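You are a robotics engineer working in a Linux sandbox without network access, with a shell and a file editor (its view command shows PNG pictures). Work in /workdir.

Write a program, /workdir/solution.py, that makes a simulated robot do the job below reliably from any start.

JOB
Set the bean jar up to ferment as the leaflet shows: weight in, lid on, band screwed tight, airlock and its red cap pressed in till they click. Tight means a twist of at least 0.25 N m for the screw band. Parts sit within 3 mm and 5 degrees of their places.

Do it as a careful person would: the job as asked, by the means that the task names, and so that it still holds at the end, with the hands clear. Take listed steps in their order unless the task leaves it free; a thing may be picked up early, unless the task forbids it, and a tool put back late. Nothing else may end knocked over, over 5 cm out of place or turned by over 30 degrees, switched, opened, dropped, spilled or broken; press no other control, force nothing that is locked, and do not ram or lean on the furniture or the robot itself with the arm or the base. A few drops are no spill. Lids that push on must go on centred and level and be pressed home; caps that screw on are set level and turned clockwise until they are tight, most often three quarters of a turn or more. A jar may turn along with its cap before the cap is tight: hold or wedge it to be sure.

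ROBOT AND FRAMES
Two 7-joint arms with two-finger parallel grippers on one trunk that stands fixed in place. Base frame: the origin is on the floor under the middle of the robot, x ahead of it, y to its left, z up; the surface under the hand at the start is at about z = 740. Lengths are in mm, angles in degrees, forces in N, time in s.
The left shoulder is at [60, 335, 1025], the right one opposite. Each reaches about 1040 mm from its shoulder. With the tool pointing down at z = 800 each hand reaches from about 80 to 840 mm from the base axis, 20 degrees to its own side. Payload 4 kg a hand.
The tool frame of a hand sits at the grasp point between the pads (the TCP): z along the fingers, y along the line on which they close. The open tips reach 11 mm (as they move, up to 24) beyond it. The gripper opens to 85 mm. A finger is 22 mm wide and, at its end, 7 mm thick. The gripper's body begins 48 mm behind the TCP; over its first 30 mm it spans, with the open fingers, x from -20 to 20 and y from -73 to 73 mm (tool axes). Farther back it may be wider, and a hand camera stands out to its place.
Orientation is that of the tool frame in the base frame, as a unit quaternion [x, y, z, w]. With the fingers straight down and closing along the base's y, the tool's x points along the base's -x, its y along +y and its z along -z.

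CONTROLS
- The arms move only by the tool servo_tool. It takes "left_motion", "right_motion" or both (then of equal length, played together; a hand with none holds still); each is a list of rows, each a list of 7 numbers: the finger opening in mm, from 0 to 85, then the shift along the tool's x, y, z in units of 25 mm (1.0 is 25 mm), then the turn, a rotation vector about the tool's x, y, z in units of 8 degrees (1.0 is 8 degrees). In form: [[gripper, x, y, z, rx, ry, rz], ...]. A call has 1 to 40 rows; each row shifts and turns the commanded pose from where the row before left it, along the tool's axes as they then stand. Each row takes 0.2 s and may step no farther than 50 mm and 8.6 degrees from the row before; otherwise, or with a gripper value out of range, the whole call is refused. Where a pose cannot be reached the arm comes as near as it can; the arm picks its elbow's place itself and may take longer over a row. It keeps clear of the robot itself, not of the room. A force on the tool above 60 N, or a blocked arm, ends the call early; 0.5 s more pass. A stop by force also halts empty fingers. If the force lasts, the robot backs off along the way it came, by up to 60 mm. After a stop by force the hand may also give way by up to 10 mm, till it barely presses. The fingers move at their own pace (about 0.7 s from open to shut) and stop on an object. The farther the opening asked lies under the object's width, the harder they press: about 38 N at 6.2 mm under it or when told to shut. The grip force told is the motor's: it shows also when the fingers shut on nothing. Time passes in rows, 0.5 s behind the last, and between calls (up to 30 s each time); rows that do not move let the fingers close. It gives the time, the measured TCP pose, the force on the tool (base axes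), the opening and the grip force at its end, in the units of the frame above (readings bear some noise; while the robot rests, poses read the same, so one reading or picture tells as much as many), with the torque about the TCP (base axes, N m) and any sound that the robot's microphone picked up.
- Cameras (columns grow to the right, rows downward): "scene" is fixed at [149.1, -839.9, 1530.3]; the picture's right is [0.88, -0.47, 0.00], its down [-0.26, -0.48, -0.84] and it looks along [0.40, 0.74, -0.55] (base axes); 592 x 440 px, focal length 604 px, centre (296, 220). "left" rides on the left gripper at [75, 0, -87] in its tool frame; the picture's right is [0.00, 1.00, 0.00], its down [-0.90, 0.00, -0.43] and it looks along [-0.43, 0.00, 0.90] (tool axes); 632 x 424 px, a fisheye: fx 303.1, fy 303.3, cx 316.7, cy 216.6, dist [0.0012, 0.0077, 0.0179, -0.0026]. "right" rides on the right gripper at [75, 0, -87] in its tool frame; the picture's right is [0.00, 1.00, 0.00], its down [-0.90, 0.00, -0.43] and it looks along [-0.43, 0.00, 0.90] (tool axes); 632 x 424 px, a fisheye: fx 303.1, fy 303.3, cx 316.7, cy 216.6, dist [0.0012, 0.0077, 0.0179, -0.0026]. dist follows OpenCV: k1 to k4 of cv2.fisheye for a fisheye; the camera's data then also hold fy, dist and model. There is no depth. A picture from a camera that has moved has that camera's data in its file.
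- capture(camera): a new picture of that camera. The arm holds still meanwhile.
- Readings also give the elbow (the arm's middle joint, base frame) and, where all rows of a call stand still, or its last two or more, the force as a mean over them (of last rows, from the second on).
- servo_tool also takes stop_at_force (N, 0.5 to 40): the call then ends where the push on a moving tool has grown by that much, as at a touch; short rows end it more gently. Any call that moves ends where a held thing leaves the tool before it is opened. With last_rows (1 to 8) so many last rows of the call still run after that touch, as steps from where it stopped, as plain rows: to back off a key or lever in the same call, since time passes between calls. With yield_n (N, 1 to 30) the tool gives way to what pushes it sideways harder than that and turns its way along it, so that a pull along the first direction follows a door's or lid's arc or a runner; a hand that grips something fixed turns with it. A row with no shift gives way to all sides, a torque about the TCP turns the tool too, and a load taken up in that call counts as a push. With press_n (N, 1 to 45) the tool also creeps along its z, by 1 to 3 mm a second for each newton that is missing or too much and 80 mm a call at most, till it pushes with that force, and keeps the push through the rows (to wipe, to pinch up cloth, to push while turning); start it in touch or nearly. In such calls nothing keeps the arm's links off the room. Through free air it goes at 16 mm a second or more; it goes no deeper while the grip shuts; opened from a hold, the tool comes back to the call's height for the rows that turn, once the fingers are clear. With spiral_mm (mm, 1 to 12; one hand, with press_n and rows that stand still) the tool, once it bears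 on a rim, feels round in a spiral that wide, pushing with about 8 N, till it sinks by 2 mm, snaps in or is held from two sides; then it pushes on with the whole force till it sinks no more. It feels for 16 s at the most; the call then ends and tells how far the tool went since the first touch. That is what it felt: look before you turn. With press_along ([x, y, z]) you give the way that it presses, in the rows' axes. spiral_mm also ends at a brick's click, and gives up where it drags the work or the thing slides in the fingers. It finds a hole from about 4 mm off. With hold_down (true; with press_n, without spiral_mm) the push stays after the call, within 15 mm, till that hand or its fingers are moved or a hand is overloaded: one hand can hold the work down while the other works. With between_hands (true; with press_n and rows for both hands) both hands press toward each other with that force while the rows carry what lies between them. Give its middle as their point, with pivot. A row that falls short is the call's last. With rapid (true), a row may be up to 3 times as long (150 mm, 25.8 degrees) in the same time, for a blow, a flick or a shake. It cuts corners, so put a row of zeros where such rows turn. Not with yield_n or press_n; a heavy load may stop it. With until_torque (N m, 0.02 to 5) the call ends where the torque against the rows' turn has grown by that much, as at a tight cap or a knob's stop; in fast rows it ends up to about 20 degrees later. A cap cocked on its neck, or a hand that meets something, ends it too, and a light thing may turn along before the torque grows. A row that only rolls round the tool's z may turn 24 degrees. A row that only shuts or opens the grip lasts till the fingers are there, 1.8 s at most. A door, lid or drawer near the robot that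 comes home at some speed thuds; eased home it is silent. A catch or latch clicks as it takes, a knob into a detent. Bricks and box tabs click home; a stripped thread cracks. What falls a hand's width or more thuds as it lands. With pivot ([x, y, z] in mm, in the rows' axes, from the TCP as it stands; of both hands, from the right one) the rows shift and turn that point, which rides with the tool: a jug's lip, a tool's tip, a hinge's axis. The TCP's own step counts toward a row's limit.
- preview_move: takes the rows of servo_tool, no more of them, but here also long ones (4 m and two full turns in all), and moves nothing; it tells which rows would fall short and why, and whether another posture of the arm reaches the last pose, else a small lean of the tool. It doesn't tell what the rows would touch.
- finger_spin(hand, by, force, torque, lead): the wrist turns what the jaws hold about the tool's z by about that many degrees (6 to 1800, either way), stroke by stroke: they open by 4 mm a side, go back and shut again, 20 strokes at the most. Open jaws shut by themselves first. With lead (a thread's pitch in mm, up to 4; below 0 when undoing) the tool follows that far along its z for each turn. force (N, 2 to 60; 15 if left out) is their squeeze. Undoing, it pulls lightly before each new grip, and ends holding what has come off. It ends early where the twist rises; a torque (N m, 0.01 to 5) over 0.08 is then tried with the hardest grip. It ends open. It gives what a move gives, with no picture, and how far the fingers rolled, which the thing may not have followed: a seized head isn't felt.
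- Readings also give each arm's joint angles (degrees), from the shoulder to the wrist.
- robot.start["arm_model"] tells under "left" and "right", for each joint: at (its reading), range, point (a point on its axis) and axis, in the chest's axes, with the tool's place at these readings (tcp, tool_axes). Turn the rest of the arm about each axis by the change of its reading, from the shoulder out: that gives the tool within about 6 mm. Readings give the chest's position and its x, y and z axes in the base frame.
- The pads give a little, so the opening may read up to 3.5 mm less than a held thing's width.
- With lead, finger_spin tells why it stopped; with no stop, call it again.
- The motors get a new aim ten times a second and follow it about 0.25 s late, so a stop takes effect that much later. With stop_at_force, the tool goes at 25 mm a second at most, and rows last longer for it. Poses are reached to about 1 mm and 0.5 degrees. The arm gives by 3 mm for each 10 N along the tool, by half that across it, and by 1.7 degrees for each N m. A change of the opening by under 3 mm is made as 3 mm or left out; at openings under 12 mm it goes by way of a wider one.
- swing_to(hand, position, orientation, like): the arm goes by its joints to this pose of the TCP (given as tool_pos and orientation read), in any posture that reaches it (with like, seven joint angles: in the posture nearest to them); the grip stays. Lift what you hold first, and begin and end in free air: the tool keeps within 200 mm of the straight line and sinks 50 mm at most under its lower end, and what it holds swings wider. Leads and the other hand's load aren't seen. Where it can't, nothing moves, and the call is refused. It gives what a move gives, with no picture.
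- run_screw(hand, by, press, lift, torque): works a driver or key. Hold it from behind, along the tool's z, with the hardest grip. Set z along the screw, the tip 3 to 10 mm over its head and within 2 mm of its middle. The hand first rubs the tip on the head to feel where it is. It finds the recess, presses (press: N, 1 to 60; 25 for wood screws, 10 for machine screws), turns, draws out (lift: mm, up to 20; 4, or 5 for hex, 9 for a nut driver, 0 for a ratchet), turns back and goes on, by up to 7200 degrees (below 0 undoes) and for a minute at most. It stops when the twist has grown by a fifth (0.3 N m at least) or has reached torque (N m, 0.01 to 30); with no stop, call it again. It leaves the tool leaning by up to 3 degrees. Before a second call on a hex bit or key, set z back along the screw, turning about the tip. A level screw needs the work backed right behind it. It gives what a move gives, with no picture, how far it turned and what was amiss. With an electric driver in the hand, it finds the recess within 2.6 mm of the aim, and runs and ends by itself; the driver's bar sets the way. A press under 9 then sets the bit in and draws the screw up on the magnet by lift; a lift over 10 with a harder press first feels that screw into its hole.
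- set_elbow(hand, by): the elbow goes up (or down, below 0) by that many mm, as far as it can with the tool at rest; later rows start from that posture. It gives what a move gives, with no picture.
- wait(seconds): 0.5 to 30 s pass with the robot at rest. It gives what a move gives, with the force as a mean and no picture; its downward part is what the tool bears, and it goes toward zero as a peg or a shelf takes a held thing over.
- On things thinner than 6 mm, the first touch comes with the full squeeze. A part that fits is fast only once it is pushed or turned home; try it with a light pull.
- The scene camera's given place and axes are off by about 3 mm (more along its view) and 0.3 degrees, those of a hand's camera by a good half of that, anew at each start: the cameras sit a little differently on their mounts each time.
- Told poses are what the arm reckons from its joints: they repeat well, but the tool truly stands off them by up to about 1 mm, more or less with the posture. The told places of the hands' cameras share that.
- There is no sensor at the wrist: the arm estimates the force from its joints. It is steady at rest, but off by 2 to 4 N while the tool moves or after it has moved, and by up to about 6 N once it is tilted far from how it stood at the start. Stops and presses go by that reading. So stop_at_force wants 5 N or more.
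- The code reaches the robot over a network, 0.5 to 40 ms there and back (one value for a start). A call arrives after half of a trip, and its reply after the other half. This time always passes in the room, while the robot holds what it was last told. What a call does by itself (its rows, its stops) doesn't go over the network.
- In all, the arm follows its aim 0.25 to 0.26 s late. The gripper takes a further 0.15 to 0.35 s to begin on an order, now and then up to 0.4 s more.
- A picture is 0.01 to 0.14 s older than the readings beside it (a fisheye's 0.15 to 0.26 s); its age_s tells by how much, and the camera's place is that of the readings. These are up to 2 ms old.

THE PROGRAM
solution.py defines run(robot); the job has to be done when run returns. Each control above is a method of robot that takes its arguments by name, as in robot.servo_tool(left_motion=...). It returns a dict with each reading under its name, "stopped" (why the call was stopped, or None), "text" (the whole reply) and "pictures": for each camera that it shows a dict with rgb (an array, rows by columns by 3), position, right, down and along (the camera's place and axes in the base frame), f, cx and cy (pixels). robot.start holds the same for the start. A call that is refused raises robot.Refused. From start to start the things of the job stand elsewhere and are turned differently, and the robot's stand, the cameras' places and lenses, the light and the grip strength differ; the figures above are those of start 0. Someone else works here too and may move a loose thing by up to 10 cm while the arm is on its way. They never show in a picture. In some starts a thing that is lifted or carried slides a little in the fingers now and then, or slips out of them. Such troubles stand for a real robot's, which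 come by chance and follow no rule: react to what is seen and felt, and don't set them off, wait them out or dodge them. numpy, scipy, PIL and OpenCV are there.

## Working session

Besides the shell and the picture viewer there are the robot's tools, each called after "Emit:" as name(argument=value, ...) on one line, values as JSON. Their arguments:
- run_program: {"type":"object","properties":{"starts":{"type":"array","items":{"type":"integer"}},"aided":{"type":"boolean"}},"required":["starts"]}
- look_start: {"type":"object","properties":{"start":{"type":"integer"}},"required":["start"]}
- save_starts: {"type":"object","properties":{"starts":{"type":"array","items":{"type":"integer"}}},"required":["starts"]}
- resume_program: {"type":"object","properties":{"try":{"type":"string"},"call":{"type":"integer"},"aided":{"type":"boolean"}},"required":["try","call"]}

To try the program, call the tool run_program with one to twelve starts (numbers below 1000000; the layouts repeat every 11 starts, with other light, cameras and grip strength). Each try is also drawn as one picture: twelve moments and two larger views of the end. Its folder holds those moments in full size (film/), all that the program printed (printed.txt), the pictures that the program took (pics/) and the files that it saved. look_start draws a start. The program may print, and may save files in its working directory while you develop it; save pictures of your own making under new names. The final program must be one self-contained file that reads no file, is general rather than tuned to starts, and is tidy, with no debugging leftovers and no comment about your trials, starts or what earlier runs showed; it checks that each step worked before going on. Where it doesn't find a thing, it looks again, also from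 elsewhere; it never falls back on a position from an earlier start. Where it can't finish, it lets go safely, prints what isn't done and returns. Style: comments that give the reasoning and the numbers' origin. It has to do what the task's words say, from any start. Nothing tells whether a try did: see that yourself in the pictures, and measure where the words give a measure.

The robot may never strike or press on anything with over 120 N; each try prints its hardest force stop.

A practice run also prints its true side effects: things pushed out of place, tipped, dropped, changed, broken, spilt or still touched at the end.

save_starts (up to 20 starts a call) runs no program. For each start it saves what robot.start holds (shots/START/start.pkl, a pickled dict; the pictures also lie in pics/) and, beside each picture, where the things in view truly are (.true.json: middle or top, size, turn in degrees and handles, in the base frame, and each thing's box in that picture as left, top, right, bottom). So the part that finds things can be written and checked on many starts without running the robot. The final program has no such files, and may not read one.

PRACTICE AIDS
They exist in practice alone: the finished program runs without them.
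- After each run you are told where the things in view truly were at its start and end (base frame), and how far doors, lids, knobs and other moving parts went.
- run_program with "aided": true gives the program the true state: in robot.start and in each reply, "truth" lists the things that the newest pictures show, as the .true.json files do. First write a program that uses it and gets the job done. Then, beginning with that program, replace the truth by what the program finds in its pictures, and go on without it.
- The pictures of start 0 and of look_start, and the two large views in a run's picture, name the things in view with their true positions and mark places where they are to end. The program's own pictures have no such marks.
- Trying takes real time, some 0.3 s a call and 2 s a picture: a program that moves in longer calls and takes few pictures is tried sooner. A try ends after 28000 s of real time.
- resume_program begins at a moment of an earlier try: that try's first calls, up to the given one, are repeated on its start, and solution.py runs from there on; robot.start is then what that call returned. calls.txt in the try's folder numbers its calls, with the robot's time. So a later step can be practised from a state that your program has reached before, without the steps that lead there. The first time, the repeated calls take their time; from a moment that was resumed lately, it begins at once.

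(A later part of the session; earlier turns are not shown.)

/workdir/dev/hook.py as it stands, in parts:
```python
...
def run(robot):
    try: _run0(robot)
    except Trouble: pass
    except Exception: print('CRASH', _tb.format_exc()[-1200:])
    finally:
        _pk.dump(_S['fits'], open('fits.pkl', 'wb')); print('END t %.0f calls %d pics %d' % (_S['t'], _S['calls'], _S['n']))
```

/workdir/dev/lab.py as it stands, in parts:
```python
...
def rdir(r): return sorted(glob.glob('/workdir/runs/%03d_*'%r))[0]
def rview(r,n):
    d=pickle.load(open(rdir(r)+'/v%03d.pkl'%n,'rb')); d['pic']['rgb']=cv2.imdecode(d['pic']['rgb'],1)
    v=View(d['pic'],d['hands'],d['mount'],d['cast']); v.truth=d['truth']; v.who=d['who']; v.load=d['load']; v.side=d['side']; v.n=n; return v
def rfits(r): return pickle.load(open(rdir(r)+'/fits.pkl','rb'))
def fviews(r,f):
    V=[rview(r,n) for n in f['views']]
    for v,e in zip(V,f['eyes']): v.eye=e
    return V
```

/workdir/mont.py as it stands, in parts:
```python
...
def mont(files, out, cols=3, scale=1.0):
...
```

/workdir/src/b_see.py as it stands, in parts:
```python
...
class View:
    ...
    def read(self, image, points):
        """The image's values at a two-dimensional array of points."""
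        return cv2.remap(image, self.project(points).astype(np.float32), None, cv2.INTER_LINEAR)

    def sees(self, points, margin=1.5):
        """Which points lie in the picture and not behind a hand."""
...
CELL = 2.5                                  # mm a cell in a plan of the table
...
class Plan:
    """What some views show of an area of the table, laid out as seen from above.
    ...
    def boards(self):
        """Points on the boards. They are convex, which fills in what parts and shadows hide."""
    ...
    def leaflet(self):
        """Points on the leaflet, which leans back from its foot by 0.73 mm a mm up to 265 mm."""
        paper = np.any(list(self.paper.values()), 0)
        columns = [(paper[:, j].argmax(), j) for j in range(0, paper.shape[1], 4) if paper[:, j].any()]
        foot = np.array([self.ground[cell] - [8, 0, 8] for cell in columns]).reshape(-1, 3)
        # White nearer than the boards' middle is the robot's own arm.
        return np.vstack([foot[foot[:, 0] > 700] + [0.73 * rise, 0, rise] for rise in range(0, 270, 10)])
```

```bash
cd /workdir && cat dev/lab.py dev/sf.py dev/sv.py mont.py 2>/dev/null; ls runs | tail -8; ls runs/025_start3
```

```text
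import sys; sys.path.insert(0,'/workdir/dev')
from util import *
for f in sorted(glob.glob('/workdir/src/[a-c]_*.py')): exec(compile(open(f).read(),f,'exec'))
np.set_printoptions(precision=2,suppress=True,linewidth=200)
def hands_of(r,cam): return [(A(r[h+'_tool_pos'],float),Rot.from_quat(r[h+'_orientation']).as_matrix(),r[h+'_gripper_width']) for h in (cam,'left' if cam=='right' else 'right')]
_st={}
def start(n):
    if n not in _st: _st[n]=pickle.load(open('/workdir/shots/%d/start.pkl'%n,'rb'))
    return _st[n]
def sview(n,cam,err=None): s=start(n); return View(s['pictures'][cam],hands_of(s,cam),err,None)
def oview(pat,n=9,err=None):
    f=sorted(glob.glob('/workdir/runs/'+pat+'*'))[0]; d=pickle.load(open(f,'rb')); cam=f.split('/')[-1].split('_')[1]
    v=View(d['pic'],hands_of(d['read'],cam),err,sview(n,cam).cast); v.truth={t['name']:t for t in d['truth'] or []}; return v
def draw(v,items,size=None,z=3,label=''):
    im=np.ascontiguousarray(v.picture['rgb'][...,::-1]); sh,po=items[0]
    c=v.project(po.centre); size=size or 75
    x0,y0=int(c[0]-size),int(c[1]-size)
    im=cv2.warpAffine(im,np.float32([[z,0,-z*x0],[0,z,-z*y0]]),(int(2*size*z),int(2*size*z)),flags=cv2.INTER_CUBIC)
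    for sh,po in items:
        F=frame_of(po.axis); p,ac,dk,ct=sh.edges((v.eye-po.centre)@F); P=po.centre+p@F.T; ok=v.sees(P)
        for q,k in zip((v.project(P[ok])-[x0,y0])*z,ct[ok]): cv2.circle(im,(int(round(q[0])),int(round(q[1]))),1,(0,255,255) if k else (255,0,255),-1)
    cv2.putText(im,label,(4,14),0,.45,(0,255,0),1)
    return im
def rdir(r): return sorted(glob.glob('/workdir/runs/%03d_*'%r))[0]
def rview(r,n):
    d=pickle.load(open(rdir(r)+'/v%03d.pkl'%n,'rb')); d['pic']['rgb']=cv2.imdecode(d['pic']['rgb'],1)
    v=View(d['pic'],d['hands'],d['mount'],d['cast']); v.truth=d['truth']; v.who=d['who']; v.load=d['load']; v.side=d['side']; v.n=n; return v
def rfits(r): return pickle.load(open(rdir(r)+'/fits.pkl','rb'))
def fviews(r,f):
    V=[rview(r,n) for n in f['views']]
    for v,e in zip(V,f['eyes']): v.eye=e
    return V
# show fits: sf.py [-z size] run:fit run:fit ...   (run:fitR refits with the present code)
from lab import *
args=sys.argv[1:]; size=None; cols=4
if args[0]=='-z': size=int(args[1]); args=args[2:]
if args[0]=='-c': cols=int(args[1]); args=args[2:]
ims=[]
for a in args:
    r,k=a.split(':'); re_=k.endswith('R'); f=rfits(int(r))[int(k.rstrip('R'))]; sh=globals()[f['shape']]; V=fviews(int(r),f)
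    p=fit(sh,Pose(*f['guess']),V,f['shift'],f['tilt'],f['axes']) if re_ else Fit(*f['fit'])
    if re_: print(a,p)
    for v in V:
        s=size or int(max(sh.radius*1.5,sh.height*.7)*303/norm(p.centre-v.eye))+8
        ims.append(cv2.resize(draw(v,[(sh,p)],size=s,z=380/2/s,label='%s v%d s%.2f'%(a,v.n,p.support)),(380,380)))
import os
if os.path.exists('/workdir/view/a.png'): os.remove('/workdir/view/a.png')
mont(ims,'/workdir/view/a.png',cols,1)
# show views: sv.py run n n n ... (crop centre)
from lab import *
import os
r=int(sys.argv[1]); ims=[]
for n in sys.argv[2:]:
    v=rview(r,int(n)); im=np.ascontiguousarray(v.picture['rgb'][:,90:540,::-1]); cv2.putText(im,'v%s %s'%(n,v.who),(4,14),0,.45,(0,255,0),1); ims.append(im)
    print(n,{k[-6:]:(t['centre'],t['tilt']) for k,t in v.truth.items() if 'board' not in k})
if os.path.exists('/workdir/view/a.png'): os.remove('/workdir/view/a.png')
mont(ims,'/workdir/view/a.png',4 if len(ims)!=6 else 3,1)
import cv2, sys, numpy as np
def mont(files, out, cols=3, scale=1.0):
    ims=[cv2.imread(f) if isinstance(f,str) else f for f in files]
    if scale!=1: ims=[cv2.resize(i,None,fx=scale,fy=scale,interpolation=cv2.INTER_CUBIC if scale>1 else cv2.INTER_AREA) for i in ims]
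    h=max(i.shape[0] for i in ims); w=max(i.shape[1] for i in ims)
    rows=(len(ims)+cols-1)//cols
    M=np.zeros((rows*h,cols*w,3),np.uint8)
    for k,i in enumerate(ims):
        M[k//cols*h:k//cols*h+i.shape[0],k%cols*w:k%cols*w+i.shape[1]]=i
    cv2.imwrite(out,M)
if __name__=='__main__':
    mont(sys.argv[4:],sys.argv[1],int(sys.argv[2]),float(sys.argv[3]))
023_start9
024_start9
025_start0
025_start1
025_start2
025_start3
025_start4
025_start5
calls.txt
film
film.png
fits.pkl
log.txt
pics
printed.txt
solution.py
v000.pkl
v001.pkl
v002.pkl
v003.pkl
v004.pkl
v005.pkl
v006.pkl
v007.pkl
v008.pkl
v009.pkl
v010.pkl
v011.pkl
v012.pkl
v013.pkl
v014.pkl
v015.pkl
v016.pkl
v017.pkl
v018.pkl
v019.pkl
v020.pkl
v021.pkl
v022.pkl
v023.pkl
v024.pkl
v025.pkl
v026.pkl
v027.pkl
v028.pkl
v029.pkl
v030.pkl
v031.pkl
v032.pkl
v033.pkl
v034.pkl
v035.pkl
v036.pkl
v037.pkl
v038.pkl
v039.pkl
v040.pkl
v041.pkl
v042.pkl
v043.pkl
v044.pkl
v045.pkl
v046.pkl
v047.pkl
v048.pkl
v049.pkl
v050.pkl
v051.pkl
v052.pkl
v053.pkl
```

```bash
cd /workdir && grep -n -B14 -A3 TROUBLE runs/025_start3/log.txt | cut -c1-190 | head -70
```

```text
1-  12.7   find weight  survey<run s 1.05 c [705.0 55.0 761.0] 
2-  12.7   find lid     survey<run s 1.13 c [762.5 175.0 759.5] 
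3-  12.7   find ew band survey<run s 1.01 c [582.5 15.0 757.0] 
4-  12.7   find airlock survey<run s 0.95 c [680.0 -332.5 764.0] 
5-  12.7   find red cap survey<run s 1.05 c [602.5 -197.5 755.5] 
6-  12.7   find jar     survey<run s 1.04 c [675.0 -82.5 807.5] 
7-  25.4   find jar     sight_jar<find_jar s 0.88 c [675.0 -85.0 807.5] err [0.0 0.0 0.5]
8-  25.4   fit0 jar     sight_jar<find_jar v[2, 3] s 0.73 c [676.5 -84.6 807.9] d [1.5 0.4 0.4] tilt 0.1 err [1.5 0.4 0.9]
9-  40.6   find jar     sight_jar<close_on_jar s 0.57 c [679.0 -84.6 807.5] err [4.0 0.4 0.5]
10-  40.6   fit1 jar     sight_jar<close_on_jar v[4] s 0.74 c [676.9 -86.0 807.5] d [-2.1 -1.4 -0.0] tilt 0.1 err [1.9 -1.0 0.5]
11-  43.9   fit2 jar     sight_jar<close_on_jar v[5] s 0.64 c [676.5 -86.3 807.8] d [-0.3 -0.3 0.3] tilt 0.1 err [1.5 -1.3 0.8]
12-  61.3   find jar     sight_jar<close_on_jar s 0.11 c [419.9 -100.8 807.5] err [-7.1 -44.8 0.5]
13-  61.3   fit3 jar     sight_jar<close_on_jar v[6] s 0.17 c [421.2 -102.4 807.5] d [1.3 -1.6 -0.0] tilt 0.1 err [-5.8 -46.4 0.5]
14:  61.3 #34 TROUBLE sight_jar<close_on_jar: the jar is not where it was
15-  80.3   find jar     sight_jar<find_jar s 0.95 c [429.9 -55.8 807.5] err [2.9 0.2 0.5]
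16-  80.3   fit4 jar     sight_jar<find_jar v[7, 8] s 0.77 c [429.0 -55.8 807.8] d [-0.9 -0.0 0.3] tilt 0.1 err [2.0 0.2 0.8]
17-  93.9   find jar     sight_jar<close_on_jar s 0.13 c [426.5 -80.8 807.5] err [-0.5 -24.8 0.5]
18-  93.9   fit5 jar     sight_jar<close_on_jar v[9] s 0.28 c [425.7 -79.3 807.7] d [-0.8 1.5 0.2] tilt 0.0 err [-1.3 -23.3 0.7]
19:  93.9 #53 TROUBLE sight_jar<close_on_jar: the jar is not where it was
20- 110.6   find jar     sight_jar<find_jar s 0.96 c [429.0 -55.8 807.5] err [2.0 0.2 0.5]
21- 110.6   fit6 jar     sight_jar<find_jar v[10, 11] s 0.74 c [428.6 -56.1 807.7] d [-0.3 -0.2 0.2] tilt 0.1 err [1.6 -0.1 0.7]
22- 124.2   find jar     sight_jar<close_on_jar s 0.12 c [426.1 -71.1 807.5] err [-0.9 -15.1 0.5]
```

```bash
cd /workdir && grep -n -B8 -A28 "held thing" runs/025_start4/log.txt | cut -c1-200 | head -70; echo; cat runs/025_start4/printed.txt; head -3 runs/025_start4/calls.txt | cut -c1-200
```

```text
48- 257.1   find airlock locate<grasp s 1.04 c [710.0 -280.0 764.0] err [0.0 -1.0 0.0]
49- 257.1   find red cap locate<grasp s 0.66 c [795.0 -155.0 755.5] err [2.0 -17.0 3.5] tt 15
50- 257.1   find peg     locate<grasp s 1.10 c [720.0 -205.0 758.0] 
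51- 257.1   fit27 airlock locate<grasp v[33, 34] s 0.72 c [710.2 -278.7 763.7] d [0.2 1.3 -0.3] tilt 91.8 err [0.2 0.3 -0.3]
52- 257.1   grasp airlock pos [706.6 -284.1 777.4] cam az -124 lean 0 askew 0 open 50 (0.1 s)
53- 266.1   fit28 airlock grasp<pick_up v[35] s 0.70 c [710.8 -278.7 763.7] d [0.6 -0.0 -0.3] tilt 89.9 err [0.8 0.3 -0.3]
54- 269.9   fit29 airlock grasp<pick_up v[36] s 0.89 c [710.9 -278.3 763.7] d [0.6 0.4 -0.3] tilt 89.5 err [0.9 0.7 -0.3]
55- 274.1   fit30 airlock inspect<grasp v[37] s 0.86 c [711.7 -278.0 816.7] d [0.6 0.5 -1.6] tilt 90.9 err [0.7 1.0 -2.3]
56: 276.5 #169 r servo_tool travel<travel pos [610.2 -318.5 893.1] F [-0.4 1.9 2.1] w 0.0 J [-13, 36, -23, 90, 20, 47, -77] | stopped in row 9 (right hand): the held thing left the tool; | thud 
57: 276.5 #169 TROUBLE travel<travel: the right arm was stopped: stopped in row 9 (right hand): the held thing left the tool; the commanded pose is now the measured one
58- 291.3 #176 TROUBLE feel<inspect: the hand has no hold on the airlock
59- 307.9   find airlock search<locate s 0.77 c [880.0 -295.0 764.0] err [260.0 12.0 0.0] tt 91
60- 312.3   find airlock search<locate s 1.02 c [622.5 -310.0 764.0] err [2.5 -3.0 0.0] tt 91
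61- 320.9   find peg     locate<grasp s 1.20 c [717.5 -205.0 758.0] 
62- 320.9   find airlock locate<grasp s 1.05 c [620.0 -307.5 764.0] err [0.0 -0.5 0.0] tt 91
63- 320.9   find peg     locate<grasp s 1.20 c [717.5 -205.0 758.0] 
64- 320.9   fit31 airlock locate<grasp v[41, 42] s 0.78 c [619.4 -306.0 762.9] d [-0.6 1.5 -1.1] tilt 91.4 err [-0.6 1.0 -1.1] tt 91
65- 320.9   grasp airlock pos [621.8 -312.0 777.4] cam az -68 lean 0 askew 0 open 50 (0.1 s)
66- 328.3   fit32 airlock grasp<pick_up v[43] s 0.83 c [620.0 -306.4 763.6] d [0.6 -0.4 -0.4] tilt 90.2 err [-0.0 0.6 -0.4] tt 91
67- 332.1   fit33 airlock grasp<pick_up v[44] s 0.89 c [619.9 -306.1 763.7] d [0.6 -0.1 -0.3] tilt 90.0 err [-0.1 0.9 -0.3] tt 91
68- 335.9   fit34 airlock inspect<grasp v[45] s 0.93 c [618.8 -305.4 817.5] d [-0.0 0.2 -0.7] tilt 89.6 err [-0.2 0.6 -0.5]
69- 348.9   fit35 airlock inspect<put_on v[46] s 0.77 c [478.9 -38.7 961.2] d [-0.1 0.3 0.2] tilt 1.6 err [-0.1 1.3 0.2] tt 1
70- 348.9   fit36 grommet sight_jar<put_on v[46] s 0.86 c [479.9 -38.6 885.0] d [-0.3 0.2 0.0] tilt 0.0 err [-0.1 0.4 5.0]
71- 353.4   DESCENT airlock foot [-0.7 0.5 899.6] -> [0.3 0.2 885.0]
72-       press [475.3 -51.8 937.3] [-0.2 1.0 6.6]
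73-       press [475.1 -51.8 937.2] [-0.4 0.4 10.0]
74-       press [475.0 -51.9 933.9] [-0.2 0.4 7.2]
75-       press [475.0 -52.0 932.5] [0.4 -0.1 8.0]
76-       press [475.0 -52.0 931.8] [0.1 -0.4 10.6]
77-       press [475.0 -51.8 931.4] [-0.6 -1.9 13.9]
78-       press [474.8 -52.1 931.0] [-0.3 -2.0 16.8]
79-       press [474.6 -52.0 930.6] [-0.3 -2.7 18.5]
80-       press [474.7 -51.7 929.7] [-0.7 -3.8 21.6]
81- 360.4 #224 r servo_tool press<fit_airlock pos [475.0 -51.8 926.1] F [-0.8 -2.8 20.2] w 31.2 J [-25, 68, -29, 129, 76, -67, 18] |  | snap 
82-       press [475.0 -51.8 926.1] [-0.8 -2.8 20.2]
83- 380.6   find red cap locate<grasp s 1.05 c [797.5 -135.0 755.5] err [4.5 3.0 3.5] tt 15
84- 380.6   find peg     locate<grasp s 1.12 c [720.0 -205.0 758.0] 
85- 380.6   find peg     locate<grasp s 1.12 c [720.0 -205.0 758.0] 

 276.5 #169 TROUBLE travel<travel: the right arm was stopped: stopped in row 9 (right hand): the held thing left the tool; the commanded pose is now t
 291.3 #176 TROUBLE feel<inspect: the hand has no hold on the airlock
DONE
END t 501 calls 328 pics 63
1 5.2 s servo_tool
2 6.2 s wait
3 6.2 s capture
```

```bash
cd /workdir && cut -c1-200 runs/025_start5/log.txt | sed -n 12,50p
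```

```text
  60.0   find jar     sight_jar<close_on_jar s 0.31 c [477.5 -50.4 807.5] err [-2.5 -9.4 0.5]
  60.0   fit3 jar     sight_jar<close_on_jar v[6] s 0.76 c [478.7 -41.9 807.7] d [1.1 8.5 0.2] tilt 0.1 err [-1.3 -0.9 0.7]
  63.4   fit4 jar     sight_jar<close_on_jar v[7] s 0.80 c [479.0 -40.5 807.4] d [0.3 1.4 -0.1] tilt 0.1 err [-1.0 0.5 0.4]
  75.2   find weight  locate<grasp s 1.04 c [860.0 30.0 761.0] err [-4.0 2.0 2.0] tt 20
  75.2   fit5 weight  locate<grasp v[8, 9] s 0.84 c [865.0 29.0 759.8] d [5.0 -1.0 -1.2] tilt 19.1 err [1.0 1.0 0.8] tt 20
  75.2   grasp weight pos [860.2 28.9 787.4] cam az -0 lean 29 askew 48 open 32 (0.1 s)
  81.8   fit6 weight  grasp<pick_up v[10] s 0.66 c [864.8 28.8 759.6] d [-0.2 -0.2 -0.2] tilt 19.3 err [0.8 0.8 0.6] tt 20
  85.6   fit7 weight  grasp<pick_up v[11] s 0.64 c [864.7 28.5 759.9] d [-0.3 -0.4 0.0] tilt 18.9 err [0.7 0.5 0.9] tt 20
  89.3   fit8 weight  inspect<grasp v[12] s 0.55 c [859.4 31.6 814.6] d [-0.1 0.0 0.1] tilt 17.9 err [0.4 0.6 0.6] tt 20
  93.5 #58 TROUBLE travel<put_down: the left arm did not get where it was sent
  96.0 #60 TROUBLE travel<put_down: the left arm did not get where it was sent
  98.5 #62 TROUBLE travel<put_down: the left arm did not get where it was sent
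GAVE UP
END t 100 calls 63 pics 13
```

```bash
cd /workdir && grep -h "confirm" runs/025_start[0-4]/log.txt | cut -c10-150; grep -h "snap" runs/025_start[0-4]/log.txt | cut -c1-110;  grep -h "finger_spin" runs/025_start[0-4]/log.txt | cut -c40-260
```

```text
fit11 weight  confirm<stack v[14] s 1.00 c [479.7 -39.2 856.3] d [0.1 0.8 1.3] tilt 0.9 err [0.7 -0.2 1.3]
fit18 lid     confirm<stack v[21, 22] s 0.58 c [480.0 -40.0 880.6] d [0.1 -0.0 0.1] tilt 0.7 err [1.0 0.0 0.6]
fit27 ew band confirm<stack v[30, 31] s 0.52 c [478.9 -40.2 877.4] d [-0.5 0.8 0.4] tilt 0.6 err [-0.1 -0.2 -0.6]
fit28 ew band confirm<tighten v[32, 33] s 0.65 c [479.4 -40.2 871.1] d [0.0 0.7 -0.4] tilt 0.9 err [0.4 -0.2 0.1]
fit11 weight  confirm<stack v[14] s 0.75 c [482.2 -40.3 855.6] d [0.7 -0.5 0.6] tilt 0.5 err [0.2 -0.3 0.6]
fit18 lid     confirm<stack v[21, 22] s 0.84 c [481.7 -40.6 880.8] d [-0.5 -0.1 0.3] tilt 0.7 err [-0.3 -0.6 -0.2]
fit25 ew band confirm<stack v[29, 30] s 0.57 c [481.3 -40.2 877.5] d [-0.2 0.3 0.5] tilt 0.9 err [0.3 -0.2 -0.5]
fit26 ew band confirm<tighten v[31, 32] s 0.64 c [481.6 -40.3 871.8] d [0.1 0.1 0.3] tilt 1.0 err [0.6 -0.3 -0.2]
fit11 weight  confirm<stack v[14] s 0.80 c [471.6 -51.3 856.1] d [0.6 -0.8 1.1] tilt 0.5 err [0.6 -0.3 1.1]
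fit18 lid     confirm<stack v[21, 22] s 0.90 c [470.7 -49.7 880.6] d [-0.2 0.1 0.1] tilt 0.6 err [0.7 -0.7 -0.4]
fit25 ew band confirm<stack v[29, 30] s 0.57 c [469.9 -50.7 877.9] d [-0.8 -1.1 0.9] tilt 0.6 err [-0.1 -0.7 -0.1]
fit26 ew band confirm<tighten v[31, 32] s 0.72 c [470.0 -50.5 871.8] d [-0.7 -0.8 0.3] tilt 0.7 err [0.0 -0.5 -0.2]
fit15 weight  confirm<stack v[20] s 0.87 c [427.6 -55.6 855.4] d [0.0 -0.0 0.4] tilt 0.9 err [0.6 0.4 0.4]
fit22 lid     confirm<stack v[27, 28] s 0.56 c [428.2 -56.5 879.5] d [1.1 -0.7 -1.0] tilt 0.6 err [1.2 -0.5 -0.5]
fit29 ew band confirm<stack v[35, 36] s 0.56 c [427.8 -56.8 876.4] d [0.2 -0.6 -0.6] tilt 0.4 err [0.8 -0.8 -1.6]
fit30 ew band confirm<tighten v[37, 38] s 0.61 c [427.8 -56.6 870.3] d [0.2 -0.4 -1.2] tilt 0.6 err [0.8 -0.6 -0.7]
fit11 weight  confirm<stack v[14] s 0.89 c [480.7 -37.6 855.6] d [0.4 0.2 0.6] tilt 1.6 err [-0.3 0.4 0.6]
fit18 lid     confirm<stack v[21, 22] s 0.85 c [480.0 -38.7 880.7] d [0.3 -1.2 0.2] tilt 0.8 err [0.0 0.3 0.7]
fit25 ew band confirm<stack v[29, 30] s 0.63 c [480.2 -38.2 877.7] d [-0.0 0.6 0.7] tilt 0.9 err [-0.8 -0.2 -0.3]
fit26 ew band confirm<tighten v[31, 32] s 0.68 c [479.8 -38.5 871.9] d [-0.4 0.4 0.4] tilt 0.9 err [-0.2 -0.5 -0.1]
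 324.6 #199 r servo_tool press<fit_airlock pos [473.2 -54.3 927.0] F [2.4 -1.7 18.2] w 31.7 J [-26, 68, -29, 1
 412.3 #271 r servo_tool press<press_on_top pos [479.6 -39.3 994.6] F [-1.5 -0.9 26.4] w 14.8 J [15, 34, -35, 
 301.2 #183 r servo_tool press<fit_airlock pos [476.2 -53.9 928.5] F [-1.1 -3.2 12.8] w 31.2 J [-25, 66, -29, 
 371.3 #240 r servo_tool press<fit_cap pos [481.5 -39.8 982.9] F [-3.4 -1.9 18.1] w 38.0 J [14, 33, -36, 79, 2
 353.2 #225 r servo_tool press<press_on_top pos [471.5 -50.0 990.9] F [-1.3 -3.1 18.3] w 22.3 J [12, 33, -38, 
 390.3 #257 r servo_tool press<fit_cap pos [472.3 -50.2 982.4] F [-2.3 -2.1 14.4] w 37.9 J [12, 34, -38, 80, 2
 371.2 #233 r servo_tool press<fit_airlock pos [424.5 -68.1 925.8] F [-0.3 2.8 20.6] w 31.2 J [-29, 70, -28, 1
 415.4 #268 r servo_tool press<fit_cap pos [427.7 -56.8 981.9] F [-2.0 -2.9 17.0] w 38.1 J [11, 29, -39, 87, 1
 360.4 #224 r servo_tool press<fit_airlock pos [475.0 -51.8 926.1] F [-0.8 -2.8 20.2] w 31.2 J [-25, 68, -29, 
 455.1 #304 r servo_tool press<fit_cap pos [480.5 -38.2 982.2] F [-1.7 -2.2 18.3] w 38.0 J [12, 37, -41, 75, 2
os [478.5 -40.7 887.7] F [0.3 0.8 0.2] w 74.3 J [24, 46, -34, 74, 25, 67, 94] | the twist at the wrist rose to the torque asked for |  532.0
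os [480.7 -40.5 887.8] F [-0.3 -0.3 -1.8] w 75.6 J [24, 47, -34, 74, 27, 68, 95] | the twist at the wrist rose to the torque asked for |  538.0
os [469.5 -50.4 888.7] F [-0.1 -1.0 -1.0] w 75.1 J [26, 46, -32, 75, 25, 66, 91] | the twist at the wrist rose to the torque asked for |  532.0
os [427.1 -55.7 886.4] F [1.1 0.4 0.2] w 75.2 J [29, 42, -30, 81, 23, 63, 84] | the twist at the wrist rose to the torque asked for |  541.0
os [481.5 -37.6 887.8] F [-0.4 0.9 0.0] w 74.5 J [24, 46, -34, 75, 26, 67, 88] | the twist at the wrist rose to the torque asked for |  532.0
```

```bash
cd /workdir && python3 - <<'E'
import re
s=open('dev/lab.py').read()
s=s.replace("def rdir(r): return sorted(glob.glob('/workdir/runs/%03d_*'%r))[0]","def rdir(r):\n    r=str(r); a,_,b=r.partition('.')\n    return sorted(glob.glob('/workdir/runs/%03d_'%int(a)+('start'+b if b else '*')))[0]")
open('dev/lab.py','w').write(s)
s=open('dev/sf.py').read().replace("rfits(int(r))","rfits(r)").replace("fviews(int(r),f)","fviews(r,f)"); open('dev/sf.py','w').write(s)
s=open('dev/sv.py').read().replace("r=int(sys.argv[1])","r=sys.argv[1]"); open('dev/sv.py','w').write(s)
E
cat > lg.sh <<'E'
#!/bin/bash
# lg.sh run[.start] pattern before after width
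r=${1%%.*}; s='*'; [[ $1 == *.* ]] && s=start${1##*.}
grep -h -E -B${3:-0} -A${4:-0} "$2" /workdir/runs/$(printf %03d $r)_$s/log.txt | cut -c1-${5:-175}
E
cat > dev/t6.py <<'E'
from lab import *
import os
ims=[]
for r in sys.argv[1:]:
    V=[rview(r,0),rview(r,1)]
    P=Plan(V); L=P.leaflet(); B=P.boards()
    rgb=np.zeros(P.ground.shape); n=np.zeros(P.ground.shape[:2])+1e-6
    for v in V:
        s=v.sees(P.ground); rgb+=v.read(v.rgb,P.ground)*s[...,None]; n+=s
    im=(rgb/n[...,None]).astype(np.uint8)[...,::-1].copy()
    pap=np.any(list(P.paper.values()),0)
    cs=cv2.findContours(pap.astype(np.uint8),cv2.RETR_LIST,cv2.CHAIN_APPROX_NONE)[0]; cv2.drawContours(im,cs,-1,(0,0,255),1)
    for p in L[L[:,2]<741]:
        c=((p[:2]-P.ground[0,0,:2])/CELL).astype(int); cv2.circle(im,(int(c[1]),int(c[0])),2,(0,255,0),-1)
    ims.append(im[::-1,::-1].copy())
if os.path.exists('/workdir/view/a.png'): os.remove('/workdir/view/a.png')
mont(ims,'/workdir/view/a.png',3,0.85)
E
cd dev && python3 t6.py 25.0 25.1 25.2 25.3 25.4 25.5
```

```text
(no output)
```

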